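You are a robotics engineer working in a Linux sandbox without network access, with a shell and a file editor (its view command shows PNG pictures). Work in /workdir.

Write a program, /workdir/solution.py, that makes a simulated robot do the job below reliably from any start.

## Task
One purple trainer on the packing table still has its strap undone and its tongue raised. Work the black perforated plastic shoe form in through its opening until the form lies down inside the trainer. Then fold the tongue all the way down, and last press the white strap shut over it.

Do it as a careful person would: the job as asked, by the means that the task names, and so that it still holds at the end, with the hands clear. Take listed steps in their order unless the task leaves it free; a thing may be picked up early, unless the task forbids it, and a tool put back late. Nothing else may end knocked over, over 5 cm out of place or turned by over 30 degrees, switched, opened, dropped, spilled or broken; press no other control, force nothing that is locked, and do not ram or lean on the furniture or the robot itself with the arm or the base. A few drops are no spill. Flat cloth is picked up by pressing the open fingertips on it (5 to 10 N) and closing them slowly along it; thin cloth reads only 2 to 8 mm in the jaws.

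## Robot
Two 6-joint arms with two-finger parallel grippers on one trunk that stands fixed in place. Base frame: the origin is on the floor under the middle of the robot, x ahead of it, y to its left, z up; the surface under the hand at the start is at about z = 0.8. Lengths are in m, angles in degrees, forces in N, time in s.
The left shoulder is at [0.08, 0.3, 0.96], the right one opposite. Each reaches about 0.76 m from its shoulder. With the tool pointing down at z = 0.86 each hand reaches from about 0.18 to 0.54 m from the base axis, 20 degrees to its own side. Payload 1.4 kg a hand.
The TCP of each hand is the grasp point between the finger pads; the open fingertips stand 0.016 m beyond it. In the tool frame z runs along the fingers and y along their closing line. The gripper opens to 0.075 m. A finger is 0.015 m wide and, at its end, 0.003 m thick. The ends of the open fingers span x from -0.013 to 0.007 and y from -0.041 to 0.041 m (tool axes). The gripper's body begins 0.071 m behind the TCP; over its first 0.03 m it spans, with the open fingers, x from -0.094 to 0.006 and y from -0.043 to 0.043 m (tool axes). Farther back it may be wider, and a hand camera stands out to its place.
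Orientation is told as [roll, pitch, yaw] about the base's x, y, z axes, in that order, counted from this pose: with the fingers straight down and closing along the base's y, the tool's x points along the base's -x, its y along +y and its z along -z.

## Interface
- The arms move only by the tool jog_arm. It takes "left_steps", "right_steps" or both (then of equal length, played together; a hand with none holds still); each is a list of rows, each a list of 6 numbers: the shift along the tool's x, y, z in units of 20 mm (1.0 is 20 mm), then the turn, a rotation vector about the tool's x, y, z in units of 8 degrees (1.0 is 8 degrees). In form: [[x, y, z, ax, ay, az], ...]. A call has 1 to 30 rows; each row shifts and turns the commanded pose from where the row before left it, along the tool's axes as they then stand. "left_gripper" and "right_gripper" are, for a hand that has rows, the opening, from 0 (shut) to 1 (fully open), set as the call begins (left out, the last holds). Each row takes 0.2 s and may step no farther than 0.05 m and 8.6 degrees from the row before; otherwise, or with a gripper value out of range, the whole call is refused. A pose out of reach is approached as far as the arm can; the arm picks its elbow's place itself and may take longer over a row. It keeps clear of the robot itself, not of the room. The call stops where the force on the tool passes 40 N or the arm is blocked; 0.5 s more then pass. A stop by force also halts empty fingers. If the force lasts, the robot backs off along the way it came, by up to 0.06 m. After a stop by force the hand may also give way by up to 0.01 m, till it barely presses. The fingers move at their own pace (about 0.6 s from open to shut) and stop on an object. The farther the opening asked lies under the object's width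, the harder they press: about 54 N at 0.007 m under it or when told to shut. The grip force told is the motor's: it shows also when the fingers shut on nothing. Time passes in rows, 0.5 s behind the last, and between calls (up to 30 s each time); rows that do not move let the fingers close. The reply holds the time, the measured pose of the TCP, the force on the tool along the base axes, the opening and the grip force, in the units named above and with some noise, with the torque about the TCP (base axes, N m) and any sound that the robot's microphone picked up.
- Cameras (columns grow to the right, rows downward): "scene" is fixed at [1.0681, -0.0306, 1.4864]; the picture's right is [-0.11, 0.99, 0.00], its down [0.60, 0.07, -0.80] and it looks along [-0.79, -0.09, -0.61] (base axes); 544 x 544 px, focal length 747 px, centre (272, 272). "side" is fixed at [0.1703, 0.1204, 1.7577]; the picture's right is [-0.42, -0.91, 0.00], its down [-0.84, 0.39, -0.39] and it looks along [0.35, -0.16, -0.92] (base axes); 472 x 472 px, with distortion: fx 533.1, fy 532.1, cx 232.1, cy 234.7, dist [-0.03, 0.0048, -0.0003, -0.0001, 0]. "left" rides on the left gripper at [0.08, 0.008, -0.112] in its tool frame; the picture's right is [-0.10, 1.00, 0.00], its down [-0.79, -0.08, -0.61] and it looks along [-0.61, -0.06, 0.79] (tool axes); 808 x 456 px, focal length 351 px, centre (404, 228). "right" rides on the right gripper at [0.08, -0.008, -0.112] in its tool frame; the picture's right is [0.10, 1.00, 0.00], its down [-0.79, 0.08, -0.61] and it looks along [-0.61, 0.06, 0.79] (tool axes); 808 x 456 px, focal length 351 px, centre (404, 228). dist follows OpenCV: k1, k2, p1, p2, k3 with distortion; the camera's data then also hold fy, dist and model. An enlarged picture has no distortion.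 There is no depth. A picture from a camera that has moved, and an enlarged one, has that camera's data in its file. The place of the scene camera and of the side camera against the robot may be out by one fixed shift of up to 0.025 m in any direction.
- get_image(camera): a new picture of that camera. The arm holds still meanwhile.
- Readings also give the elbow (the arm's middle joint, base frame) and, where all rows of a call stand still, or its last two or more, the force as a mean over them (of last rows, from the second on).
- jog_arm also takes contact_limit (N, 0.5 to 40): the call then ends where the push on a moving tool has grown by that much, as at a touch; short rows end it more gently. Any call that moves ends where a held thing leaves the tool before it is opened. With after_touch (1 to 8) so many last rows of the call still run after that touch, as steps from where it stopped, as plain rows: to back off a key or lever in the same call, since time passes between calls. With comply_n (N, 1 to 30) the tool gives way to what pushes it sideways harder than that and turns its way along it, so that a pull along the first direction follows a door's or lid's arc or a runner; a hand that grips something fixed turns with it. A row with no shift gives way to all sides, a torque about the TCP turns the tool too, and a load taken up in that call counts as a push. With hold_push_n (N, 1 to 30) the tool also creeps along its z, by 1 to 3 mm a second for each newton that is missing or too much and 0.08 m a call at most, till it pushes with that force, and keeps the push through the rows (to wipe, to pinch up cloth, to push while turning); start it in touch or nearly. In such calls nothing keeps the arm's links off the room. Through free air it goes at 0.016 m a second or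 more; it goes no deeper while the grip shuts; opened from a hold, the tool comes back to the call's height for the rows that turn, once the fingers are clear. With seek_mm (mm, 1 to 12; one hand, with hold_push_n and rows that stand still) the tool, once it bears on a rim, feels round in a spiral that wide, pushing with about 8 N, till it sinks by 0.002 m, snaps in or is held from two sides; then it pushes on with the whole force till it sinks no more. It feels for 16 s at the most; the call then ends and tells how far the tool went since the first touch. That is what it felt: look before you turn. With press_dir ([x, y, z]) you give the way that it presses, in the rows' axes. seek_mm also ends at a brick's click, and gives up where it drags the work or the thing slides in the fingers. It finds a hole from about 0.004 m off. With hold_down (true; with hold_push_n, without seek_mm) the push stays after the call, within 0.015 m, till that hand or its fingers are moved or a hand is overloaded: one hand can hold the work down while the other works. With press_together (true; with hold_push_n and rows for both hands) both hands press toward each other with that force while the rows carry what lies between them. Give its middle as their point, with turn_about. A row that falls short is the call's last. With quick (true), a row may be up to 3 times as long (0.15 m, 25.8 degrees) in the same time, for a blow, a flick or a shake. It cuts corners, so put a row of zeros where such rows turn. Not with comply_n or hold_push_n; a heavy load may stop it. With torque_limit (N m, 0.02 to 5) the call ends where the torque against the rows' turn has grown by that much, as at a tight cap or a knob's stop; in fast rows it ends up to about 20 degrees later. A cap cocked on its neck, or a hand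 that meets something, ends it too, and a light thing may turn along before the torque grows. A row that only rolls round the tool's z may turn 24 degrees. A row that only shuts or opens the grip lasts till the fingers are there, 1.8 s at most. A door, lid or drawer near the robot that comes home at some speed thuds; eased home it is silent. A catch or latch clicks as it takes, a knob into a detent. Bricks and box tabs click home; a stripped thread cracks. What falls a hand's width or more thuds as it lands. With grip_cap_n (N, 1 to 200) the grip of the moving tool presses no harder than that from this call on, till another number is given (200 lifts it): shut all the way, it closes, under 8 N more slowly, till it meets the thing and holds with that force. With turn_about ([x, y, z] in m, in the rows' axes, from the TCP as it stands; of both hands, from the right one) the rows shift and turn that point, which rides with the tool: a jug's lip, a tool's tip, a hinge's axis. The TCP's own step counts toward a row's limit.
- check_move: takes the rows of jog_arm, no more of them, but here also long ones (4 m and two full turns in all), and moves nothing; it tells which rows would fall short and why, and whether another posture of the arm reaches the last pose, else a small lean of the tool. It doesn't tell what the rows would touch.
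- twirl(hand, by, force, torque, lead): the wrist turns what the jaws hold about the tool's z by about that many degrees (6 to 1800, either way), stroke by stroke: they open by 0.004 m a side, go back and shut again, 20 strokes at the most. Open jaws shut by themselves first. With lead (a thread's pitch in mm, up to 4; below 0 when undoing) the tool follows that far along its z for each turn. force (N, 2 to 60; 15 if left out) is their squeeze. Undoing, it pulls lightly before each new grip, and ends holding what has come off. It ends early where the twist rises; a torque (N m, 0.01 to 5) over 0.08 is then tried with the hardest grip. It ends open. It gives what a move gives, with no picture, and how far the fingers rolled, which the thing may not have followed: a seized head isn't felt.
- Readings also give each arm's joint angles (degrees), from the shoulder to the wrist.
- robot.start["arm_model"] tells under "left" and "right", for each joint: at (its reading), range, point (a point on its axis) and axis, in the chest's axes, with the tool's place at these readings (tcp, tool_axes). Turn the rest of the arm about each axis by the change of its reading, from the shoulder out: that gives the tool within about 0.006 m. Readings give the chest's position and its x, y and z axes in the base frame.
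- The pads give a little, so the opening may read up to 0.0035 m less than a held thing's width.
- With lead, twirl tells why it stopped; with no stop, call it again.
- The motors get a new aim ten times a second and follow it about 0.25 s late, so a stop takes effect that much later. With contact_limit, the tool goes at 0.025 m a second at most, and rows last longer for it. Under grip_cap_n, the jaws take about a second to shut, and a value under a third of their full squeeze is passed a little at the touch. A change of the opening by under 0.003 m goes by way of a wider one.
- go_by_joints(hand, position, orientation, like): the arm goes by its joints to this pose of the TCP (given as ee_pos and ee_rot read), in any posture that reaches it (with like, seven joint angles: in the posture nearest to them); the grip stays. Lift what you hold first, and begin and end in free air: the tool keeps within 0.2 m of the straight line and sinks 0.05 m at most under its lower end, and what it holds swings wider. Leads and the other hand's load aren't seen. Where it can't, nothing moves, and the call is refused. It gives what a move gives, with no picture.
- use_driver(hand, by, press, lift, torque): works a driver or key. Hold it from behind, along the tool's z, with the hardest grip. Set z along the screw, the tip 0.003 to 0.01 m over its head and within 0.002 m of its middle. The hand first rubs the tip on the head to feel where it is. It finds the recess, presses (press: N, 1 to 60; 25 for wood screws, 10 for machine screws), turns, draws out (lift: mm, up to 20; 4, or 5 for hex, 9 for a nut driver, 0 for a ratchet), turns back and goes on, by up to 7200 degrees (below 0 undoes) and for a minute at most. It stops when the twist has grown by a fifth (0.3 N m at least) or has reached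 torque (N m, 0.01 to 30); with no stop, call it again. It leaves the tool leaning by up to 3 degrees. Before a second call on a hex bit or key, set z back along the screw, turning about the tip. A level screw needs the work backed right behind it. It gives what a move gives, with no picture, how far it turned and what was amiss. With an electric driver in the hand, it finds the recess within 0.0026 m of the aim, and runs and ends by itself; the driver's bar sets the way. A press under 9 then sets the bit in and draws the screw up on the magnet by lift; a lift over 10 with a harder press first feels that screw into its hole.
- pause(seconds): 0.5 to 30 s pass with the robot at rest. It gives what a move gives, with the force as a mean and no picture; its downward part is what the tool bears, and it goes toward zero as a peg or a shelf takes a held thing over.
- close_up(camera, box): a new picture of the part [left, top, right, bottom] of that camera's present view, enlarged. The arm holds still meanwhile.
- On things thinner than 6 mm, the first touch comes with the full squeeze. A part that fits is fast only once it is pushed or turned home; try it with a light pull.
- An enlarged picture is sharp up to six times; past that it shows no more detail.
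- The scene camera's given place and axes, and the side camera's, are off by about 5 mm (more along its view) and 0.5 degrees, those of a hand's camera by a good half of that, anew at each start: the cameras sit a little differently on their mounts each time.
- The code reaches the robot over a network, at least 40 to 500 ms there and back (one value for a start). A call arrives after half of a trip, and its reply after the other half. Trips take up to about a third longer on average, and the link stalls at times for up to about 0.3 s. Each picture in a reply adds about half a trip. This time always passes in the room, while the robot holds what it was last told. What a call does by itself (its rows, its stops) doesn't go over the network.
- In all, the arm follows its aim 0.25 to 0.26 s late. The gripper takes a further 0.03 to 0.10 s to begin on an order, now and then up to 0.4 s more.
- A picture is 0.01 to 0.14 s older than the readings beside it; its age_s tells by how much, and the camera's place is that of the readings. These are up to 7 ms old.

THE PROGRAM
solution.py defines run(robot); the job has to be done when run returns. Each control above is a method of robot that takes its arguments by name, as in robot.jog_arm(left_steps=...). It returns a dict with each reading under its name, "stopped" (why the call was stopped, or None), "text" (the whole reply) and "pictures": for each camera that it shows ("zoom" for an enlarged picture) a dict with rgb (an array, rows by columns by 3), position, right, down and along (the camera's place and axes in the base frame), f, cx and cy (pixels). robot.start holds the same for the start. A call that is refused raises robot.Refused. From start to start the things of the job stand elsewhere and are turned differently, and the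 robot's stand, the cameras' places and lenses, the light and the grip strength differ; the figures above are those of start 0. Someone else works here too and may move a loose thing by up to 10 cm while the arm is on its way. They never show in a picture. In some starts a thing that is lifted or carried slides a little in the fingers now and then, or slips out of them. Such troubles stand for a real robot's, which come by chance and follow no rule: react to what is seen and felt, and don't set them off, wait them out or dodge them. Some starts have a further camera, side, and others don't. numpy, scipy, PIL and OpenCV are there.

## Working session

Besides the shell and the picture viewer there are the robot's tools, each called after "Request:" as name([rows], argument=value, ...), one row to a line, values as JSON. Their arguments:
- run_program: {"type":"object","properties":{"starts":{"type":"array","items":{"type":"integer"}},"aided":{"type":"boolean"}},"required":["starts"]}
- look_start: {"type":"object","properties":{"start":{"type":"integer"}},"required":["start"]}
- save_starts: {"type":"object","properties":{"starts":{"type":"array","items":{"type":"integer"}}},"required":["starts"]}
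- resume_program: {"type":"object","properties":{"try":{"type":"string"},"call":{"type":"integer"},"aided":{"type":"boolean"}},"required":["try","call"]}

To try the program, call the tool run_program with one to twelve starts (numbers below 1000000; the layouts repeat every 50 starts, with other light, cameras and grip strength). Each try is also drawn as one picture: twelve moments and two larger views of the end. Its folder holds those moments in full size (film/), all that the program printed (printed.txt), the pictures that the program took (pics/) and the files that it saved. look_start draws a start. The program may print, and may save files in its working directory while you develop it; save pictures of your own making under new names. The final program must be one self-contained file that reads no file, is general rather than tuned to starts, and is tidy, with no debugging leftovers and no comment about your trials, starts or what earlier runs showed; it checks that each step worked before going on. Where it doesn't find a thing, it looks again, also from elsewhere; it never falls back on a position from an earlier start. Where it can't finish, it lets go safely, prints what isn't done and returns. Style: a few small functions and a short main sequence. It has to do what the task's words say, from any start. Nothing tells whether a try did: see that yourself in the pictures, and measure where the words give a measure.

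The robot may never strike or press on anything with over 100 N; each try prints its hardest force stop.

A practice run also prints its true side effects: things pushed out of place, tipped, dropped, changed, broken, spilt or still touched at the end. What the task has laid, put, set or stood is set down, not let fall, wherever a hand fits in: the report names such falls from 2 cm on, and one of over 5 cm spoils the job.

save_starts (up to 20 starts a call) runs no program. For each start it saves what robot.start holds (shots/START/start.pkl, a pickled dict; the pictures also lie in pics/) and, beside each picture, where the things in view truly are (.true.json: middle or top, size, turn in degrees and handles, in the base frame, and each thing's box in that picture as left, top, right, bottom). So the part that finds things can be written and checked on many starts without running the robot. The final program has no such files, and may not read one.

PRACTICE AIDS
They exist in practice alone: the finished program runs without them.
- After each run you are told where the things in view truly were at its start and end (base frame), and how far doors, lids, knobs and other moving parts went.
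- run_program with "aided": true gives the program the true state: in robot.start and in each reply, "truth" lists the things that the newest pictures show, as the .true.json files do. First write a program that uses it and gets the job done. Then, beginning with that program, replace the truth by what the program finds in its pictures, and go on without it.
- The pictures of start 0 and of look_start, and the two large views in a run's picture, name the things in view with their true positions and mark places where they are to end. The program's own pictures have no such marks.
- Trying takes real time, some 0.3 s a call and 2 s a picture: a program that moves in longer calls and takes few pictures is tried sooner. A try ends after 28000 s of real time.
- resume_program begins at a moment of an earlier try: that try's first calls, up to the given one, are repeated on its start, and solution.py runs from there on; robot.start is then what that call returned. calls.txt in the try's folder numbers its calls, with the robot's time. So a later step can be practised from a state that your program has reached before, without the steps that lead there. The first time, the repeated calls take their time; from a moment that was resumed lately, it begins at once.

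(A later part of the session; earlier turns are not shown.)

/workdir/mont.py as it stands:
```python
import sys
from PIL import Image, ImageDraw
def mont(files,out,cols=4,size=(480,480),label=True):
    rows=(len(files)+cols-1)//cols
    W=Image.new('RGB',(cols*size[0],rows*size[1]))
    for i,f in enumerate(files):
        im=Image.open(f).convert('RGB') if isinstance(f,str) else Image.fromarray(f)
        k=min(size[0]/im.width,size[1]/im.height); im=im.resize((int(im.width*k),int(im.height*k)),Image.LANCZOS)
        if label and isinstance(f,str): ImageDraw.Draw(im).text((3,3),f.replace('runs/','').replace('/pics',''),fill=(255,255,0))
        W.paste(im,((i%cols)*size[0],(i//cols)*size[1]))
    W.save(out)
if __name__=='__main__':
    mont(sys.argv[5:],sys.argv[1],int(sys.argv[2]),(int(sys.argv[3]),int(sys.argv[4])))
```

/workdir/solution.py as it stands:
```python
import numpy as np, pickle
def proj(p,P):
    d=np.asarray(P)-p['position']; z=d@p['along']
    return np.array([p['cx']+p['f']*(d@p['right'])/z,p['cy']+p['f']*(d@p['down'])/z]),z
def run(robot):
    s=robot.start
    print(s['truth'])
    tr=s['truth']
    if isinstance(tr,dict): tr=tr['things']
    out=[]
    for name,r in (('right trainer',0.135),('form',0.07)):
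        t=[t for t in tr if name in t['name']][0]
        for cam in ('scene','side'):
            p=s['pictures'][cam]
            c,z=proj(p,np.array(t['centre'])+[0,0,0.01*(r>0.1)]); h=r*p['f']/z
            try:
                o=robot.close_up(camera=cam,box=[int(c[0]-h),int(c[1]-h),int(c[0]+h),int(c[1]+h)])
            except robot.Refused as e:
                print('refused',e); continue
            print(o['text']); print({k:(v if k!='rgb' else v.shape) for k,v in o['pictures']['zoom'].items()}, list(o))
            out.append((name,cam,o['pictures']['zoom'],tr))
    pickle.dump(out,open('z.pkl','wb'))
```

View /workdir/pics/a.png

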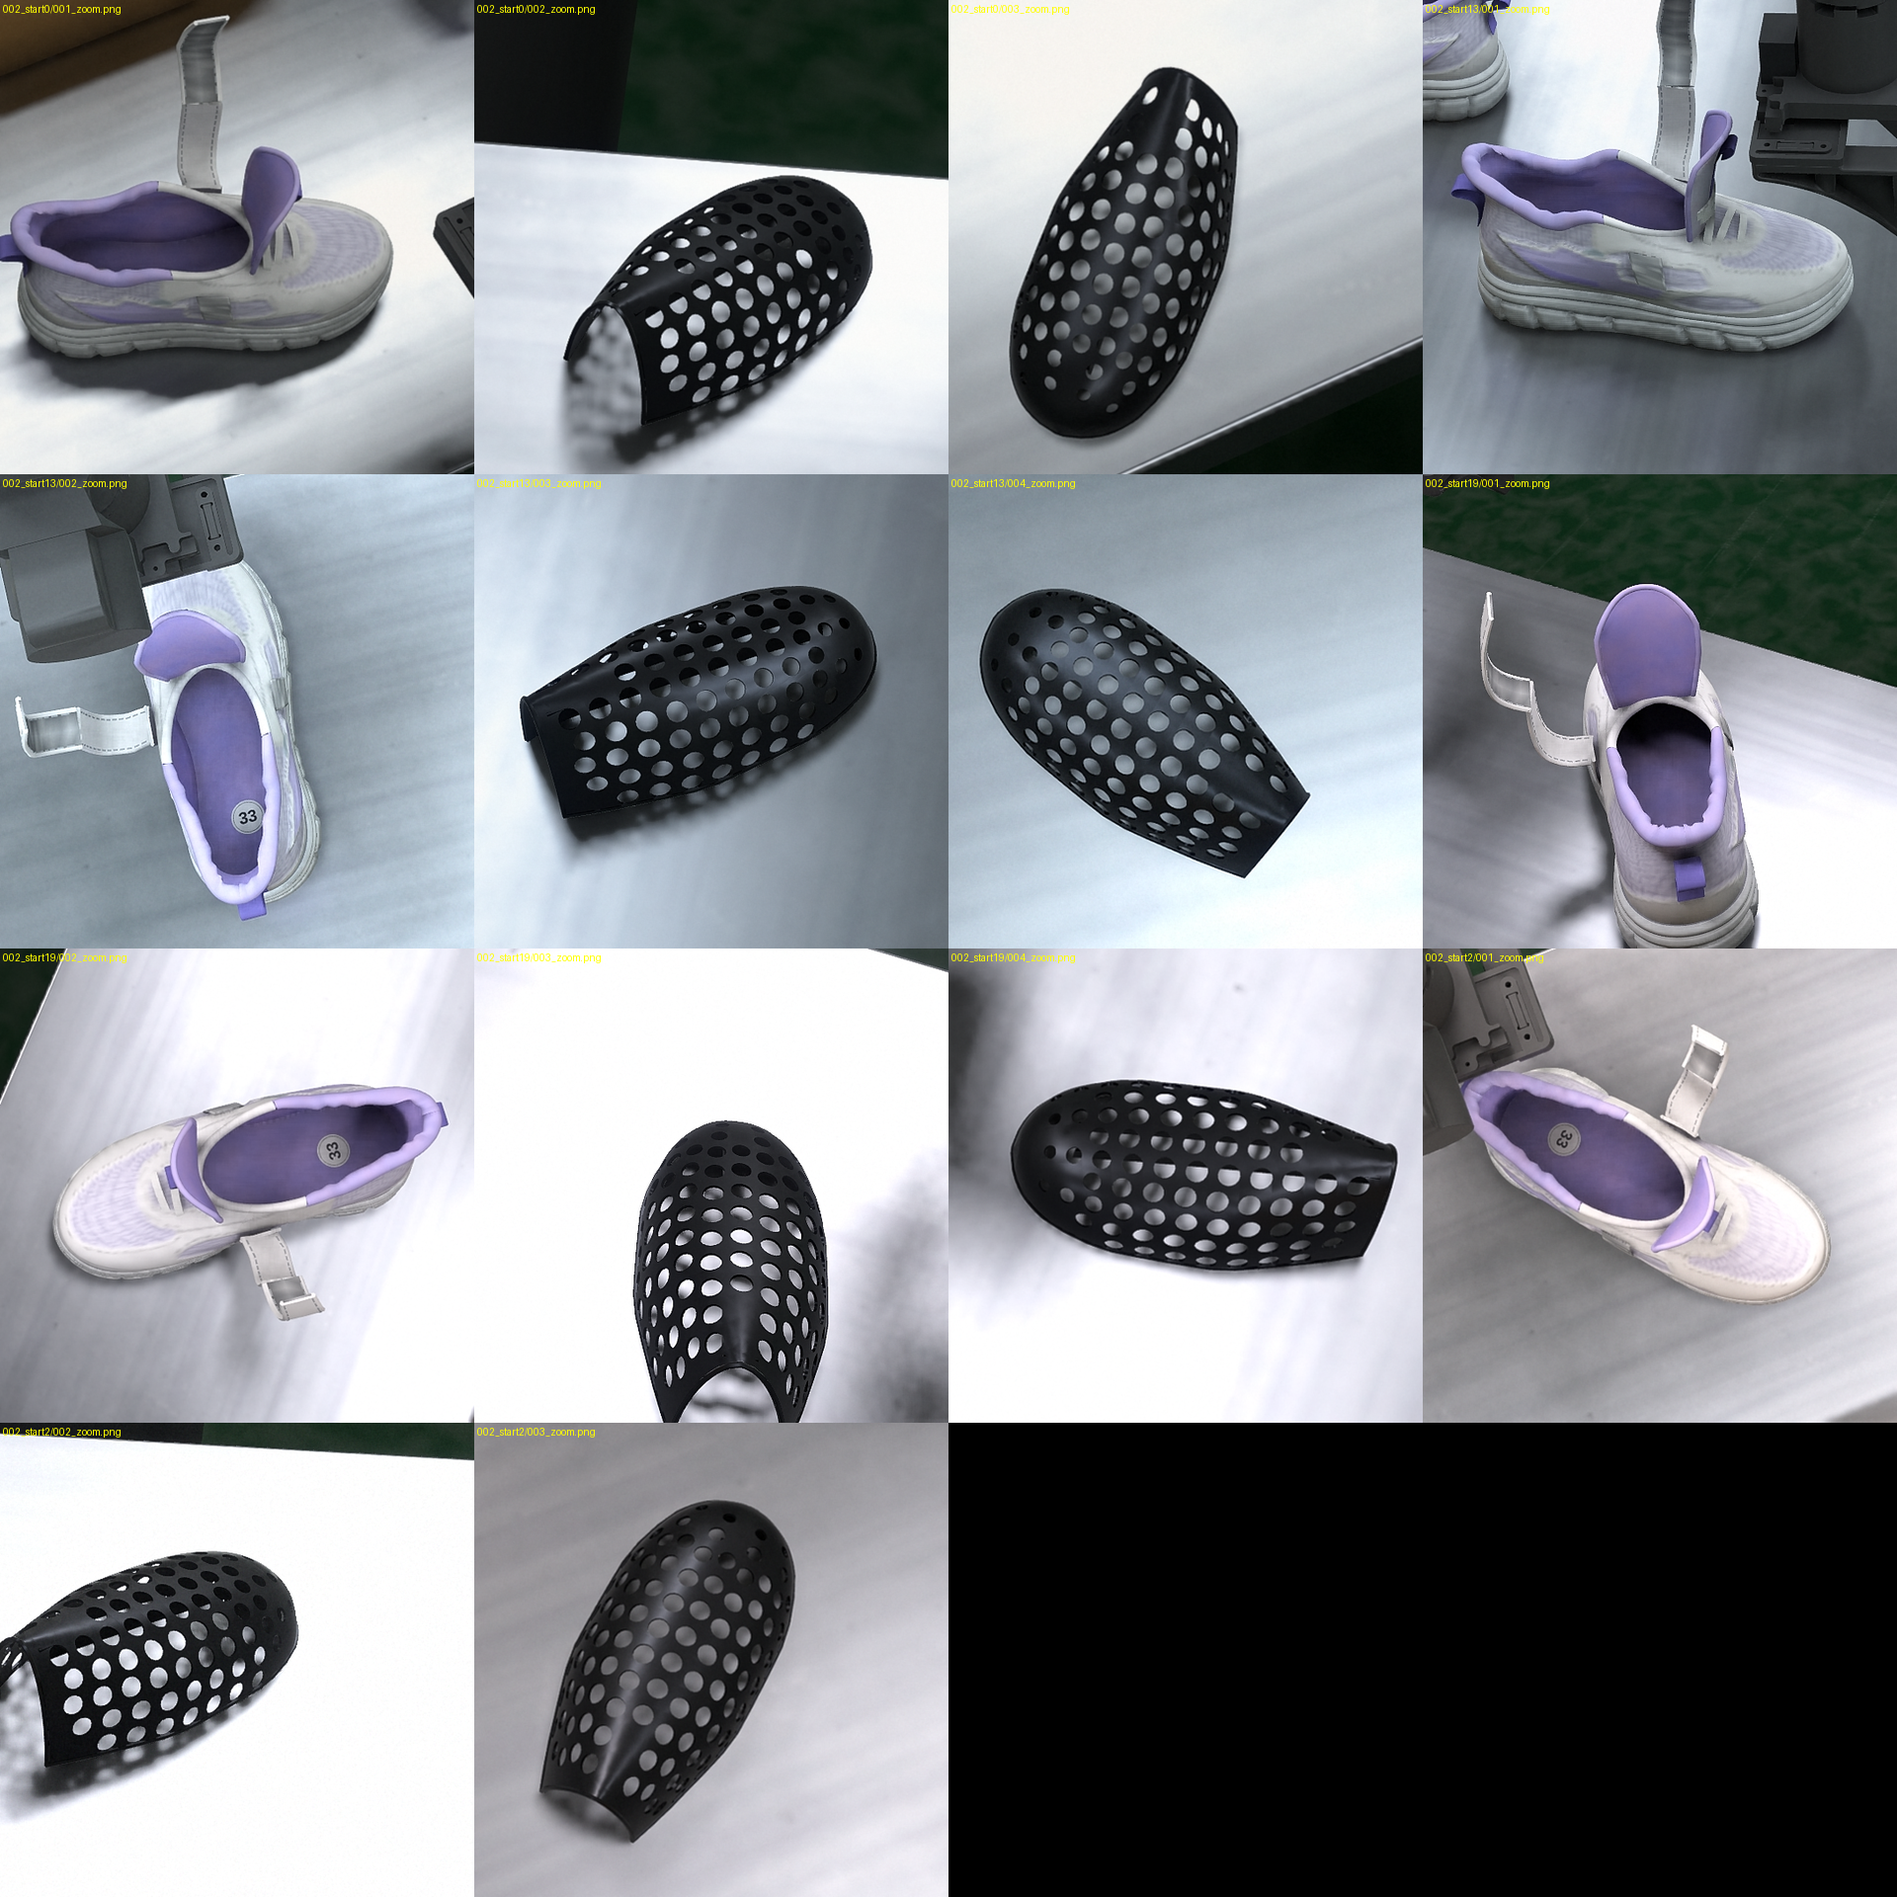

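```bash
mkdir -p /workdir/dev; cd /workdir; cat > dev/kin.py <<'E'
import numpy as np, pickle, cv2
from scipy.spatial.transform import Rotation as Rot

DOWN = np.diag([-1.0, 1.0, -1.0])
SIDE = {"left": 1.0, "right": -1.0}

def rot(axis, deg):
    return Rot.from_euler(axis, deg, degrees=True).as_matrix()

def pose(p=(0, 0, 0), R=np.eye(3)):
    T = np.eye(4); T[:3, :3] = R; T[:3, 3] = p
    return T

inv = np.linalg.inv

def apply(T, P):
    return np.asarray(P) @ T[:3, :3].T + T[:3, 3]

def read_pose(r, hand):
    return pose(r[hand + "_ee_pos"], rot("xyz", r[hand + "_ee_rot"]) @ DOWN)

def rpy(T):
    return Rot.from_matrix(T[:3, :3] @ DOWN).as_euler("xyz", degrees=True)

def ik(hand, T):
    """joint angles (yaw, shoulder, elbow bend, wrist pitch, wrist yaw, roll) and margin in degrees"""
    T = np.asarray(T)
    x, z = T[..., :3, 0], T[..., :3, 2]
    w = T[..., :3, 3] - 0.1662 * z - 0.0441 * x - [0.06, 0.3 * SIDE[hand], 0.96]
    yaw = np.arctan2(w[..., 1], w[..., 0])
    c, s = np.cos(yaw), np.sin(yaw)
    zr, zt = c * z[..., 0] + s * z[..., 1], c * z[..., 1] - s * z[..., 0]
    lean = np.arctan2(zr, -z[..., 2])
    swing = np.arcsin(np.clip(zt, -1, 1))
    y = T[..., :3, 1]
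    roll = np.arctan2(-(c * x[..., 1] - s * x[..., 0]), c * y[..., 1] - s * y[..., 0])
    r = np.hypot(w[..., 0], w[..., 1]) - 0.02 - 0.074 * np.sin(lean)
    h = w[..., 2] + 0.074 * np.cos(lean)
    d = np.hypot(r, h)
    a, b = 0.264, 0.2523
    cb = (d * d - a * a - b * b) / (2 * a * b)
    bend = np.arccos(np.clip(cb, -1, 1))
    sh = np.arctan2(r, h) - np.arctan2(b * np.sin(bend), a + b * np.cos(bend))
    q = np.degrees(np.stack([yaw, sh, bend + np.radians(13.75), np.pi - lean - sh - bend - np.radians(13.75), swing, roll], -1))
    lo = np.array([-120, -88, 13.75, -88, -88, -118]); hi = np.array([120, 118, 175, 88, 88, 118])
    m = np.minimum(q - lo, hi - q)
    m[..., 2] = np.minimum((a + b - d) * 1000, m[..., 2] + 100 * (cb > 0))
    return q, m.min(-1)

def fk_model(m, q):
    T = pose(m['tcp'], np.array(m['tool_axes']).T)
    for i in reversed(range(7)):
        ax = np.array(m['axis'][i]); p = np.array(m['point'][i])
        R = Rot.from_rotvec(ax * np.radians(q[i] - m['at'][i])).as_matrix()
        T = pose(p - R @ p, R) @ T
    T[2, 3] += 0.96
    return T

def between(A, B, step=0.03, turn=7.0):
    rv = Rot.from_matrix(A[:3, :3].T @ B[:3, :3]).as_rotvec()
    d = B[:3, 3] - A[:3, 3]
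    n = int(max(1, np.ceil(np.linalg.norm(d) / step), np.ceil(np.degrees(np.linalg.norm(rv)) / turn)))
    return [pose(A[:3, 3] + d * k / n, A[:3, :3] @ Rot.from_rotvec(rv * k / n).as_matrix()) for k in range(1, n + 1)]

def row(A, B):
    D = inv(A) @ B
    return [*(D[:3, 3] / 0.02).tolist(), *(Rot.from_matrix(D[:3, :3]).as_rotvec(degrees=True) / 8).tolist()]

def diff(A, B):
    return np.r_[(B[:3, 3] - A[:3, 3]) * 1000, Rot.from_matrix(B[:3, :3] @ A[:3, :3].T).as_rotvec(degrees=True)].round(1)

def lean_tool(hand, p, tilt, roll, side=0):
    az = np.degrees(np.arctan2(p[1] - 0.3 * SIDE[hand], p[0] - 0.06))
    return pose(p, rot('z', az) @ rot('y', -tilt) @ rot('x', side) @ rot('z', roll) @ DOWN)

def project(p, P):
    d = np.asarray(P) - p['position']; z = d @ p['along']
    return np.stack([p['cx'] + p['f'] * (d @ p['right']) / z, p['cy'] + p['f'] * (d @ p['down']) / z], -1)
E
python3 - <<'E'
import sys; sys.path.insert(0,'dev')
from kin import *
d=pickle.load(open('shots/0/start.pkl','rb'))
rng=np.random.default_rng(0)
for h in SIDE:
    m=d['arm_model'][h]
    for k in range(4):
        q=np.array(m['at'])+rng.uniform(-30,30,7)*(k>0); q[2]=0
        print(q.round(1), ik(h,fk_model(m,q))[0].round(1))
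E
cat > dev/e1.py <<'E'
import time
def run(robot):
    log=open('log.txt','w')
    def P(*a): print(*a,file=log,flush=True)
    r=robot.start
    cmd={h:read_pose(r,h) for h in SIDE}
    def show(tag,r,h):
        P(tag,r['time_s'],diff(cmd[h],read_pose(r,h)),r[h+'_contact_force'],r[h+'_joint angles'],ik(h,read_pose(r,h))[0].round(1),r['stopped'],list(r.get('pictures',{})))
    def move(h,T,g=None,**k):
        ps=[cmd[h]]+between(cmd[h],T,**k)
        rows=[row(a,b) for a,b in zip(ps,ps[1:])]
        for i in range(0,len(rows),30):
            a={h+'_steps':rows[i:i+30]}
            if g is not None: a[h+'_gripper']=g
            t=time.time(); r=robot.jog_arm(**a)
        cmd[h]=T; show('move %.1f'%(time.time()-t),r,h); return r
    for h in SIDE: r=move(h,pose([0,0,0.15])@cmd[h])
    P(r['text']); P(list(r))
    h='right'
    for i in range(4): move(h,cmd[h])
    for d in ([0,0,.002],[0,0,.002],[0,0,.005],[0,0,-.002],[0,0,-.002],[0,0,-.005],[0,0,-.01],[0,.002,0],[0,.002,0],[0,.005,0],[0,.01,0],[0,-.002,0],[0,-.002,0],[0,-.005,0],[0,-.01,0]):
        P(d); move(h,pose(d)@cmd[h])
    out=[]
    c=np.array([0.543,-0.149,0.86])
    for tilt,roll,side,dist in [(30,0,0,.16),(30,0,0,.11),(30,45,0,.12),(30,90,0,.12),(45,110,20,.12),(60,110,-20,.12),(30,-45,0,.12),(30,-90,0,.12),(45,-110,-20,.12),(60,-110,20,.12),(30,0,0,.16)]:
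        T=lean_tool(h,c+[-.03,0,dist+.03],tilt,roll,side)
        P(ik(h,T))
        move(h,T); r=robot.get_image(camera=h); P(r['text']); out.append(r)
    for g,roll,tilt in ((1,0,70),(0,0,70),(0,90,70),(.5,-90,70),(.5,0,40)):
        T=lean_tool(h,np.array([.5,-.03,1.02]),tilt,roll,30)
        r=move(h,T,g)
        for cam in ('scene','side'):
            p=robot.start['pictures'][cam]; u=project(p,apply(T,[-.02,0,-.06])); n=p['rgb'].shape[0]
            a=np.clip(u-100,0,n-200).astype(int)
            z=robot.close_up(camera=cam,box=[int(a[0]),int(a[1]),int(a[0])+200,int(a[1])+200]); out.append((r,z))
        robot.get_image(camera=h)
    T=lean_tool(h,np.array([.4,-.3,1.0]),0,0)
    r=robot.go_by_joints(hand=h,position=T[:3,3].tolist(),orientation=rpy(T).tolist()); cmd[h]=T; show('gbj',r,h); P(r['text'])
    move(h,T)
    r=robot.check_move(right_steps=[[-20,0,0,0,0,0]]); P(r['text'])
    r=move(h,pose([.2,0,0])@T); P(r['text'])
    r=move(h,T)
    pickle.dump(out,open('z.pkl','wb'))
E
cat dev/kin.py dev/e1.py > solution.py
```

```text
[ 0.3 26.6  0.  93.2 60.1 90.4 -0.3] [-0.3 26.7 93.2 60.1  0.4 -0.3]
[ 14.   29.3   0.  112.2  30.3 111.8 -28.3] [-14.   29.3 112.2  30.3  21.8 -28.3]
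[ 14.    7.2   0.   95.7  48.1  85.7 -28.6] [-14.1   7.2  95.7  48.1  -4.3 -28.6]
[-22.3  36.9   0.  100.2  53.2 120.2  28.6] [ 22.3  36.9 100.2  53.2  30.2  28.5]
[-0.2 26.7  0.  93.3 59.6 89.6 -0.2] [-0.2 26.7 93.3 59.6  0.4  0.2]
[-11.6  25.8   0.  119.4  51.1  93.9 -10.9] [-11.6  25.8 119.4  51.1  -3.9  10.9]
[  5.4  17.    0.  116.8  43.2  97.  -25.2] [  5.4  17.  116.7  43.2  -7.   25.2]
[ 19.7  43.9   0.  115.9  33.1  79.8 -21.2] [ 19.7  43.9 115.9  33.1  10.2  21.2]
```

Request:
run_program(starts=[10], aided=true)

```text
start 10: the program ran to its end; ended at 79 s after 68 calls; force stops 0; side effects: none; picture: runs/003_start10/film.png
truly, at the start (base frame, m): small shoe form middle [0.514, 0.036, 0.818], turned 97.0 degrees; small purple right trainer middle [0.543, -0.149, 0.852], turned -11.0 degrees; shoe tongue middle [0.551, -0.117, 0.903], turned to 75.0 degrees (shut 0.0, open 75.0); hook-and-loop strap middle [0.485, -0.135, 0.882], turned to 88.0 degrees (shut 0.0, open 88.0); inner side of the collar middle [0.51, -0.177, 0.871], turned to -0.0 degrees (shut 0.0, open 28.0); strap end middle [0.466, -0.13, 0.936], turned to 70.4 degrees (shut 0.0, open 70.0); outer side of the collar middle [0.565, -0.187, 0.871], turned to -0.0 degrees (shut 0.0, open 28.0); check card middle [0.73, 0.19, 0.8], turned -88.0 degrees; crepe rubber block middle [0.71, 0.06, 0.81], turned -78.0 degrees; top drawer middle [0.662, 0.58, 0.661], slid to 0.0 (shut 0.0, open 0.415)
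truly, at the end (base frame, m): small shoe form middle [0.514, 0.036, 0.818], turned 97.0 degrees; small purple right trainer middle [0.534, -0.117, 0.852], turned -38.0 degrees; shoe tongue middle [0.555, -0.091, 0.903], turned to 75.0 degrees (shut 0.0, open 75.0); hook-and-loop strap middle [0.5, -0.086, 0.89], turned to 57.1 degrees (shut 0.0, open 88.0); inner side of the collar middle [0.492, -0.126, 0.871], turned to -0.0 degrees (shut 0.0, open 28.0); strap end middle [0.519, -0.1, 0.943], turned to 45.7 degrees (shut 0.0, open 70.0); outer side of the collar middle [0.536, -0.161, 0.871], turned to -0.0 degrees (shut 0.0, open 28.0); check card middle [0.73, 0.19, 0.8], turned -88.0 degrees; crepe rubber block middle [0.71, 0.06, 0.81], turned -78.0 degrees
truly, parts that move: shoe tongue turns from 0 (shut) to 75 (open) degrees: 75 at the start, 75 to 75 on the way, 75 at the end; hook-and-loop strap turns from 0 (shut) to 88 (open) degrees: 88 at the start, 57.1 to 88 on the way, 57.1 at the end; inner side of the collar turns from 0 (shut) to 28 (open) degrees: -0 at the start, -0 to -0 on the way, -0 at the end; strap end turns from 0 (shut) to 70 (open) degrees: 70.4 at the start, 45.7 to 70.4 on the way, 45.7 at the end; outer side of the collar turns from 0 (shut) to 28 (open) degrees: -0 at the start, -0 to -0 on the way, -0 at the end; top drawer slides from 0 (shut) to 415 (open) mm: 0 at the start, 0 to 0 on the way, 0 at the end; shoe tongue turns from 0 (shut) to 75 (open) degrees: 75 at the start, 75 to 75 on the way, 75 at the end; hook-and-loop strap turns from 0 (shut) to 88 (open) degrees: 88 at the start, 88 to 88 on the way, 88 at the end
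```

```bash
cd /workdir; d=$(ls -d runs/* | tail -1); echo $d; cut -c1-400 $d/log.txt; ls $d/pics | grep png | tr '\n' ' '
```

```text
runs/003_start10
move 1.3 1.7 [ -1.3  -0.9 -27.2   0.1  -0.   -0.1] [-2.1, 0.2, -1.4] [0.5, 25.2, 0.0, 67.2, 87.6, 90.5, -0.2] [-0.5 25.1 67.3 87.5  0.5 -0.2] None []
move 1.6 3.6 [ -1.1  -0.1 -30.3  -0.    0.5   0.1] [0.0, -0.3, 0.0] [0.2, 25.6, 0.0, 68.0, 87.8, 90.3, -0.4] [ 0.2 25.6 67.9 87.9 -0.3  0.4] None []
time_s: 3.6
left_ee_pos: [0.3954, 0.2987, 1.0083]
left_ee_rot: [0.5, 0.0, -0.7]
left_contact_force: [-1.5, -0.5, -1.1]
left_moment: [-0.02, 0.0, -0.05]
left_gripper_width: 0.075
left_gripper_force: 0.0
left_joint angles: [0.5, 25.2, 0.0, 67.2, 87.6, 90.5, -0.2]
left_elbow: [0.192, 0.2989, 1.1988]
right_ee_pos: [0.3924, -0.2998, 1.0038]
right_ee_rot: [-0.3, 1.4, 0.6]
right_contact_force: [0.0, -0.3, 0.0]
right_moment: [0.04, -0.05, 0.0]
right_gripper_width: 0.075
right_gripper_force: 0.1
right_joint angles: [0.2, 25.6, 0.0, 68.0, 87.8, 90.3, -0.4]
right_elbow: [0.194, -0.299, 1.1979]
right hand out of reach, approached as far as the arm can: row 6 (row 6: joint 4 at its end (1 is at the shoulder); short by 0.025 m and 0.0 degrees)
right joints allow a turn about the tool's z of: [120.0, -120.0]
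chest position: [-0.0001, -0.0, 0.96]
chest axes: [[1.0, 0.0, 0.0], [0.0, 1.0, 0.0], [0.0, 0.0, 1.0]]
['stopped', 'text', 'time_s', 'left_ee_pos', 'left_ee_rot', 'left_contact_force', 'left_moment', 'left_gripper_width', 'left_gripper_force', 'left_joint angles', 'left_elbow', 'right_ee_pos', 'right_ee_rot', 'right_contact_force', 'right_moment', 'right_gripper_width', 'right_gripper_force', 'right_joint angles', 'right_elbow', 'right hand out of reach, approached as far as the arm can', "right jo
move 0.9 4.6 [ -1.   -0.1 -30.2  -0.    0.4   0.1] [-0.1, 0.4, -0.7] [0.2, 25.5, 0.0, 68.0, 87.8, 90.3, -0.4] [ 0.2 25.5 68.  87.8 -0.3  0.4] None []
move 0.9 5.5 [ -1.   -0.1 -30.2  -0.    0.4   0.1] [0.1, 0.4, -1.2] [0.2, 25.5, 0.0, 68.0, 87.8, 90.3, -0.4] [ 0.2 25.5 68.  87.8 -0.3  0.4] None []
move 0.8 6.5 [ -1.   -0.1 -30.2  -0.    0.4   0.1] [-0.2, 0.1, -1.8] [0.2, 25.5, 0.0, 68.0, 87.8, 90.3, -0.4] [ 0.2 25.5 68.  87.8 -0.3  0.4] None []
move 0.4 7.5 [ -1.   -0.1 -30.1  -0.    0.4   0.1] [-0.2, 0.0, -1.3] [0.2, 25.5, 0.0, 67.9, 87.8, 90.3, -0.4] [ 0.2 25.5 68.  87.8 -0.3  0.4] None []
[0, 0, 0.002]
move 0.7 8.4 [ -0.3  -0.1 -31.    0.   -0.1   0.1] [-1.2, -0.5, -1.5] [0.2, 25.2, 0.0, 68.1, 87.5, 90.3, -0.4] [ 0.2 25.2 68.  87.5 -0.3  0.4] None []
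[0, 0, 0.002]
move 0.7 9.3 [ -0.4  -0.3 -32.9   0.   -0.1   0.1] [2.1, 1.0, -0.9] [0.2, 25.2, 0.0, 68.1, 87.5, 90.3, -0.4] [ 0.2 25.2 68.1 87.5 -0.3  0.4] None []
[0, 0, 0.005]
move 0.8 10.2 [ -0.4  -0.3 -37.9   0.   -0.2   0.1] [1.9, -0.6, -1.3] [0.2, 25.2, 0.0, 68.1, 87.5, 90.3, -0.4] [ 0.2 25.1 68.2 87.4 -0.3  0.4] None []
[0, 0, -0.002]
move 0.6 11.2 [ -0.8   0.1 -36.3   0.   -0.2   0.1] [3.2, 0.7, 0.4] [0.2, 25.0, 0.0, 68.4, 87.3, 90.3, -0.4] [ 0.3 25.  68.5 87.3 -0.3  0.3] None []
[0, 0, -0.002]
move 0.8 12.1 [ -0.6  -0.3 -34.8   0.   -0.2   0.1] [3.9, 1.0, 1.5] [0.2, 25.0, 0.0, 68.5, 87.2, 90.3, -0.4] [ 0.2 25.  68.5 87.2 -0.3  0.4] None []
[0, 0, -0.005]
move 0.6 13.1 [ -0.6  -0.2 -35.5   0.   -0.    0.1] [0.3, -0.3, -0.4] [0.2, 25.0, 0.0, 69.9, 86.0, 90.3, -0.4] [ 0.2 25.  69.9 86.  -0.3  0.4] None []
[0, 0, -0.01]
move 0.6 14.0 [ -1.   -0.8 -34.5   0.   -0.1   0. ] [3.2, 0.1, 1.4] [0.1, 24.4, 0.0, 72.8, 83.6, 90.3, -0.4] [ 0.1 24.5 72.7 83.6 -0.3  0.4] None []
[0, 0.002, 0]
move 0.5 15.0 [ -1.2  -1.8 -34.9   0.   -0.1   0.2] [2.5, -0.1, 0.3] [0.3, 24.4, 0.0, 72.8, 83.6, 90.3, -0.4] [ 0.3 24.4 72.9 83.5 -0.3  0.4] None []
[0, 0.002, 0]
move 0.6 15.9 [ -1.1  -3.2 -34.7   0.   -0.1   0.2] [4.3, -1.2, 1.3] [0.4, 24.4, 0.0, 72.8, 83.6, 90.3, -0.3] [ 0.4 24.4 72.8 83.6 -0.3  0.3] None []
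[0, 0.005, 0]
move 0.6 16.8 [ -1.4  -2.3 -34.7   0.   -0.1   0.3] [4.2, -0.7, 0.3] [1.3, 24.4, 0.0, 72.8, 83.6, 90.3, 0.5] [ 1.3 24.4 72.9 83.5 -0.3 -0.5] None []
[0, 0.01, 0]
move 0.9 17.7 [ -1.8  -2.5 -34.8   0.   -0.1   0.3] [3.0, 0.3, 0.7] [2.8, 24.4, 0.0, 72.9, 83.6, 90.3, 2.0] [ 2.8 24.4 72.9 83.5 -0.3 -2. ] None []
[0, -0.002, 0]
move 0.6 18.6 [ -1.8  -1.  -34.9  -0.   -0.    0.3] [0.2, 0.6, -0.6] [2.7, 24.4, 0.0, 72.8, 83.6, 90.3, 2.0] [ 2.7 24.5 72.8 83.6 -0.3 -1.9] None []
[0, -0.002, 0]
move 0.9 19.6 [ -1.8   0.2 -34.9   0.   -0.1   0.1] [3.2, 0.2, 0.2] [2.6, 24.4, 0.0, 72.9, 83.6, 90.3, 2.0] [ 2.6 24.3 73.  83.5 -0.3 -2. ] None []
[0, -0.005, 0]
move 0.6 20.5 [ -1.5   1.3 -34.9   0.   -0.1   0. ] [1.4, -0.1, -0.7] [2.0, 24.4, 0.0, 72.9, 83.6, 90.3, 1.5] [ 1.9 24.4 72.9 83.5 -0.3 -1.4] None []
[0, -0.01, 0]
move 0.7 21.5 [ -1.1   0.7 -35.    0.   -0.1   0. ] [0.6, 0.6, 0.0] [0.4, 24.4, 0.0, 72.9, 83.5, 90.3, -0.1] [ 0.3 24.4 72.9 83.5 -0.3  0.2] None []
(array([ 1.84349488e+01,  3.28577919e+01,  4.79606227e+01,  6.91815854e+01,
       -1.59027734e-15, -0.00000000e+00]), np.float64(18.81841464069538))
move 1.9 23.7 [ -4.2  -2.  -29.4   0.3  -0.6  -0.2] [0.2, -0.6, 0.3] [18.4, 27.5, 0.0, 63.5, 58.3, 90.0, 0.2] [18.3 27.5 63.5 58.3  0.  -0.1] None []
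taken
(array([ 1.84349488e+01,  2.85574419e+01,  6.64868405e+01,  5.49557175e+01,
       -1.59027734e-15, -0.00000000e+00]), np.float64(33.04428246068807))
move 1.2 25.1 [ -0.6  -0.7 -33.    0.2  -0.7  -0.1] [6.6, 1.4, 2.6] [18.4, 27.0, 0.0, 76.7, 45.7, 90.0, 0.1] [18.4 27.  76.6 45.7 -0.  -0.1] None []
taken
(array([22.66700123, 26.06323133, 69.36844463, 54.63601779, -2.11458264,
       41.33326924]), np.float64(33.36398221445836))
move 1.7 27.6 [  2.2  -0.6 -34.8   0.2  -0.7  -0.4] [0.9, 0.1, -0.1] [22.5, 25.3, 0.0, 78.7, 45.5, 92.3, -41.2] [22.6 25.3 78.7 45.4 -2.3 41.2] None []
taken
(array([24.81493605, 19.44847183, 82.2159051 , 48.48951319, -3.18504561,
       84.4690635 ]), np.float64(33.53093650262454))
move 2.1 30.1 [  3.8   1.8 -28.3   0.9  -1.6  -0.1] [2.6, 1.3, -0.1] [24.7, 19.1, 0.0, 89.9, 39.4, 93.0, -84.3] [24.8 19.1 89.9 39.3 -3.1 84.3] None []
taken
(array([ 15.47630196,   6.0669059 , 109.03699331,  20.70665759,
        22.07751488, 112.25719689]), np.float64(5.7428031148971))
move 1.4 32.2 [ -0.2   0.2 -34.4  -0.4  -0.3  -0.1] [2.1, 0.3, -0.3] [15.7, 8.0, 0.0, 115.2, 12.5, 68.5, -112.3] [ 15.7   7.9 115.1  12.6  21.5 112.3] None []
taken
(array([ 33.86713925,  11.22708057, 118.24509123,  -5.3524673 ,
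       -33.10935176, 100.8604428 ]), np.float64(17.13955719797775))
move 1.9 34.6 [ -2.1  -5.5 -27.7  -0.6  -1.1  -0.8] [-1.9, -3.4, 2.4] [33.7, 14.0, 0.0, 123.2, -14.1, 124.2, -101.6] [ 33.7  14.  123.2 -14.  -34.3 101.5] None []
taken
(array([ 14.20289641,  26.06323133,  69.36844463,  54.63601779,
         2.11458264, -41.33326924]), np.float64(33.36398221445836))
move 4.7 40.1 [ -0.8   0.1 -36.2  -0.7  -0.3   0.2] [6.7, 1.8, 2.6] [14.6, 25.2, 0.0, 78.8, 46.0, 88.7, 41.1] [ 14.5  25.2  78.8  46.    1.4 -41.1] None []
taken
(array([ 12.05496159,  19.44847183,  82.2159051 ,  48.48951319,
         3.18504561, -84.4690635 ]), np.float64(33.53093650262454))
move 1.2 42.5 [ -2.1   0.3 -36.2  -0.7  -0.2   0.4] [5.0, 0.7, 1.8] [12.3, 19.3, 0.0, 90.6, 40.2, 87.4, 84.1] [ 12.3  19.3  90.5  40.3   2.6 -84.1] None []
taken
(array([  21.39359569,    6.0669059 ,  109.03699331,   20.70665759,
        -22.07751488, -112.25719689]), np.float64(5.7428031148971))
move 1.0 44.6 [ -0.4  -1.5 -34.8  -0.1  -0.    0.2] [6.5, 1.3, -0.1] [21.2, 7.9, 0.0, 115.2, 12.6, 111.8, 111.8] [  21.1    7.9  115.2   12.6  -21.8 -111.8] None []
taken
(array([   3.0027584 ,   11.22708057,  118.24509123,   -5.3524673 ,
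         33.10935176, -100.8604428 ]), np.float64(17.13955719797775))
move 1.2 47.1 [ -3.1  -0.3 -31.5  -0.3  -0.1  -0.4] [-4.4, 0.7, 0.9] [3.1, 13.9, 0.0, 123.1, -13.0, 57.4, 100.9] [   3.1   13.9  123.   -12.9   32.6 -100.9] None []
taken
(array([ 1.84349488e+01,  3.28577919e+01,  4.79606227e+01,  6.91815854e+01,
       -1.59027734e-15, -0.00000000e+00]), np.float64(18.81841464069538))
move 2.4 51.3 [ -1.2  -0.9 -29.6   0.5  -1.1  -0.3] [-7.1, -2.9, -3.6] [18.4, 27.8, 0.0, 63.2, 57.7, 90.0, 0.3] [18.4 27.8 63.3 57.7 -0.  -0.2] None []
taken
move 1.7 54.3 [  0.7  -1.3 -26.8  -0.1  -1.2  -0.3] [-3.1, -0.4, 0.5] [19.7, 18.2, 0.0, 108.8, -14.6, 49.5, -5.8] [ 19.7  18.2 108.8 -14.6  40.6   5.8] None []
move 1.0 56.6 [ -0.3  -0.5 -27.4  -0.1  -1.1  -0.2] [0.9, 0.1, 1.4] [19.8, 18.2, 0.0, 109.1, -14.9, 49.4, -5.7] [ 19.8  18.2 109.  -14.9  40.6   5.7] None []
move 2.3 61.2 [  0.3  -1.9 -32.7  -0.1  -0.1  -0.3] [2.9, 0.3, 0.7] [24.3, 14.5, 0.0, 124.1, -27.1, 53.6, -93.0] [ 24.3  14.6 124.1 -27.   36.4  93.1] None []
move 3.6 68.1 [ -1.1   0.5 -27.2  -0.2  -1.7  -0. ] [-1.1, 0.3, -1.4] [14.9, 25.9, 0.0, 109.7, -21.6, 44.9, 81.2] [ 14.9  26.  109.7 -21.7  45.1 -81.2] None []
move 2.0 72.2 [ -1.3  -2.2 -29.    0.2  -0.8  -0.3] [-7.1, -2.2, -2.1] [21.1, 33.3, 0.0, 68.5, 42.5, 53.9, -9.6] [21.1 33.4 68.3 42.7 36.1  9.6] None []
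gbj 74.7 [ 0.1 -0.8 -5.  -0.2  0.7  0.2] [-1.2, 0.4, -3.2] [0.0, 26.4, 0.0, 68.6, 85.6, 90.2, -0.2] [-0.  26.5 68.5 85.7 -0.2  0.2] None []
time_s: 74.7
left_ee_pos: [0.3967, 0.2985, 1.0094]
left_ee_rot: [0.5, -0.2, -0.7]
left_contact_force: [-1.1, 0.3, -0.3]
left_moment: [0.02, -0.01, 0.0]
left_gripper_width: 0.075
left_gripper_force: 0.1
left_joint angles: [0.5, 25.3, 0.0, 66.8, 87.7, 90.5, -0.2]
left_elbow: [0.1929, 0.2989, 1.199]
right_ee_pos: [0.4001, -0.3008, 0.995]
right_ee_rot: [-0.2, 0.7, 0.2]
right_contact_force: [-1.2, 0.4, -3.2]
right_moment: [0.0, -0.05, 0.02]
right_gripper_width: 0.0381
right_gripper_force: 0.0
right_joint angles: [0.0, 26.4, 0.0, 68.6, 85.6, 90.2, -0.2]
right_elbow: [0.197, -0.3001, 1.1959]
chest position: [-0.0001, -0.0, 0.96]
chest axes: [[1.0, -0.0001, 0.0], [0.0001, 1.0, 0.0], [0.0, 0.0, 1.0]]
move 0.6 75.7 [ 0.  -0.9 -5.1 -0.2  0.7  0.2] [0.3, -1.0, -1.4] [-0.1, 26.4, 0.0, 68.6, 85.7, 90.2, -0.3] [-0.  26.5 68.6 85.7 -0.2  0.2] None []
right hand would fall short: row 1 (row 1: joint 4 at its end (1 is at the shoulder); short by 0.381 m and 0.0 degrees; no clear posture reaches the last pose from here)
move 0.6 76.8 [-1.831e+02 -1.700e+00  1.400e+00 -2.000e-01 -7.000e-01  1.000e-01] [-10.1, 0.8, -4.6] [-0.2, 29.8, 0.0, 61.8, 87.6, 90.2, -0.3] [-0.2 29.9 61.7 87.7 -0.2  0.3] None []
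time_s: 76.8
left_ee_pos: [0.3967, 0.299, 1.0094]
left_ee_rot: [0.5, -0.3, -0.7]
left_contact_force: [-1.1, 0.2, -1.5]
left_moment: [-0.01, -0.02, 0.01]
left_gripper_width: 0.075
left_gripper_force: 0.0
left_joint angles: [0.5, 25.3, 0.0, 66.8, 87.7, 90.5, -0.2]
left_elbow: [0.1929, 0.2989, 1.199]
right_ee_pos: [0.4169, -0.3017, 1.0014]
right_ee_rot: [-0.2, -0.7, 0.1]
right_contact_force: [-10.1, 0.8, -4.6]
right_moment: [-0.06, -0.06, -0.03]
right_gripper_width: 0.0381
right_gripper_force: 0.1
right_joint angles: [-0.2, 29.8, 0.0, 61.8, 87.6, 90.2, -0.3]
right_elbow: [0.2109, -0.3, 1.189]
right hand out of reach, approached as far as the arm can: row 1 (row 1: joint 4 at its end (1 is at the shoulder); short by 0.01 m and 0.0 degrees)
right joints allow a turn about the tool's z of: [120.0, -120.0]
chest position: [-0.0001, -0.0, 0.96]
chest axes: [[1.0, 0.0, 0.0], [0.0, 1.0, 0.0], [0.0, 0.0, 1.0]]
move 1.2 78.9 [-179.     0.9   -2.2   -0.2   -0.7    0.3] [2.1, -0.2, 2.9] [0.4, -15.2, 0.0, 113.5, 81.0, 90.2, 0.2] [  0.5 -15.2 113.5  80.9  -0.2  -0.2] None []
000_left.png 000_right.png 000_scene.png 000_side.png 027_right.png 029_right.png 031_right.png 034_right.png 036_right.png 038_right.png 041_right.png 043_right.png 045_right.png 048_right.png 050_right.png 053_zoom.png 054_zoom.png 055_right.png 057_zoom.png 058_zoom.png 059_right.png 062_zoom.png 063_zoom.png 064_right.png 067_zoom.png 068_zoom.png 069_right.png 071_zoom.png 072_zoom.png 073_right.png 
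```

```bash
cd /workdir; d=runs/003_start10; python3 mont.py pics/a.png 3 660 373 $d/pics/0{27,29,31,34,36,38,41,43,45,48,59,69}_right.png; python3 mont.py pics/b.png 4 490 490 $d/pics/0{53,54,57,58,62,63,67,68}_zoom.png
```

```text
(no output)
```

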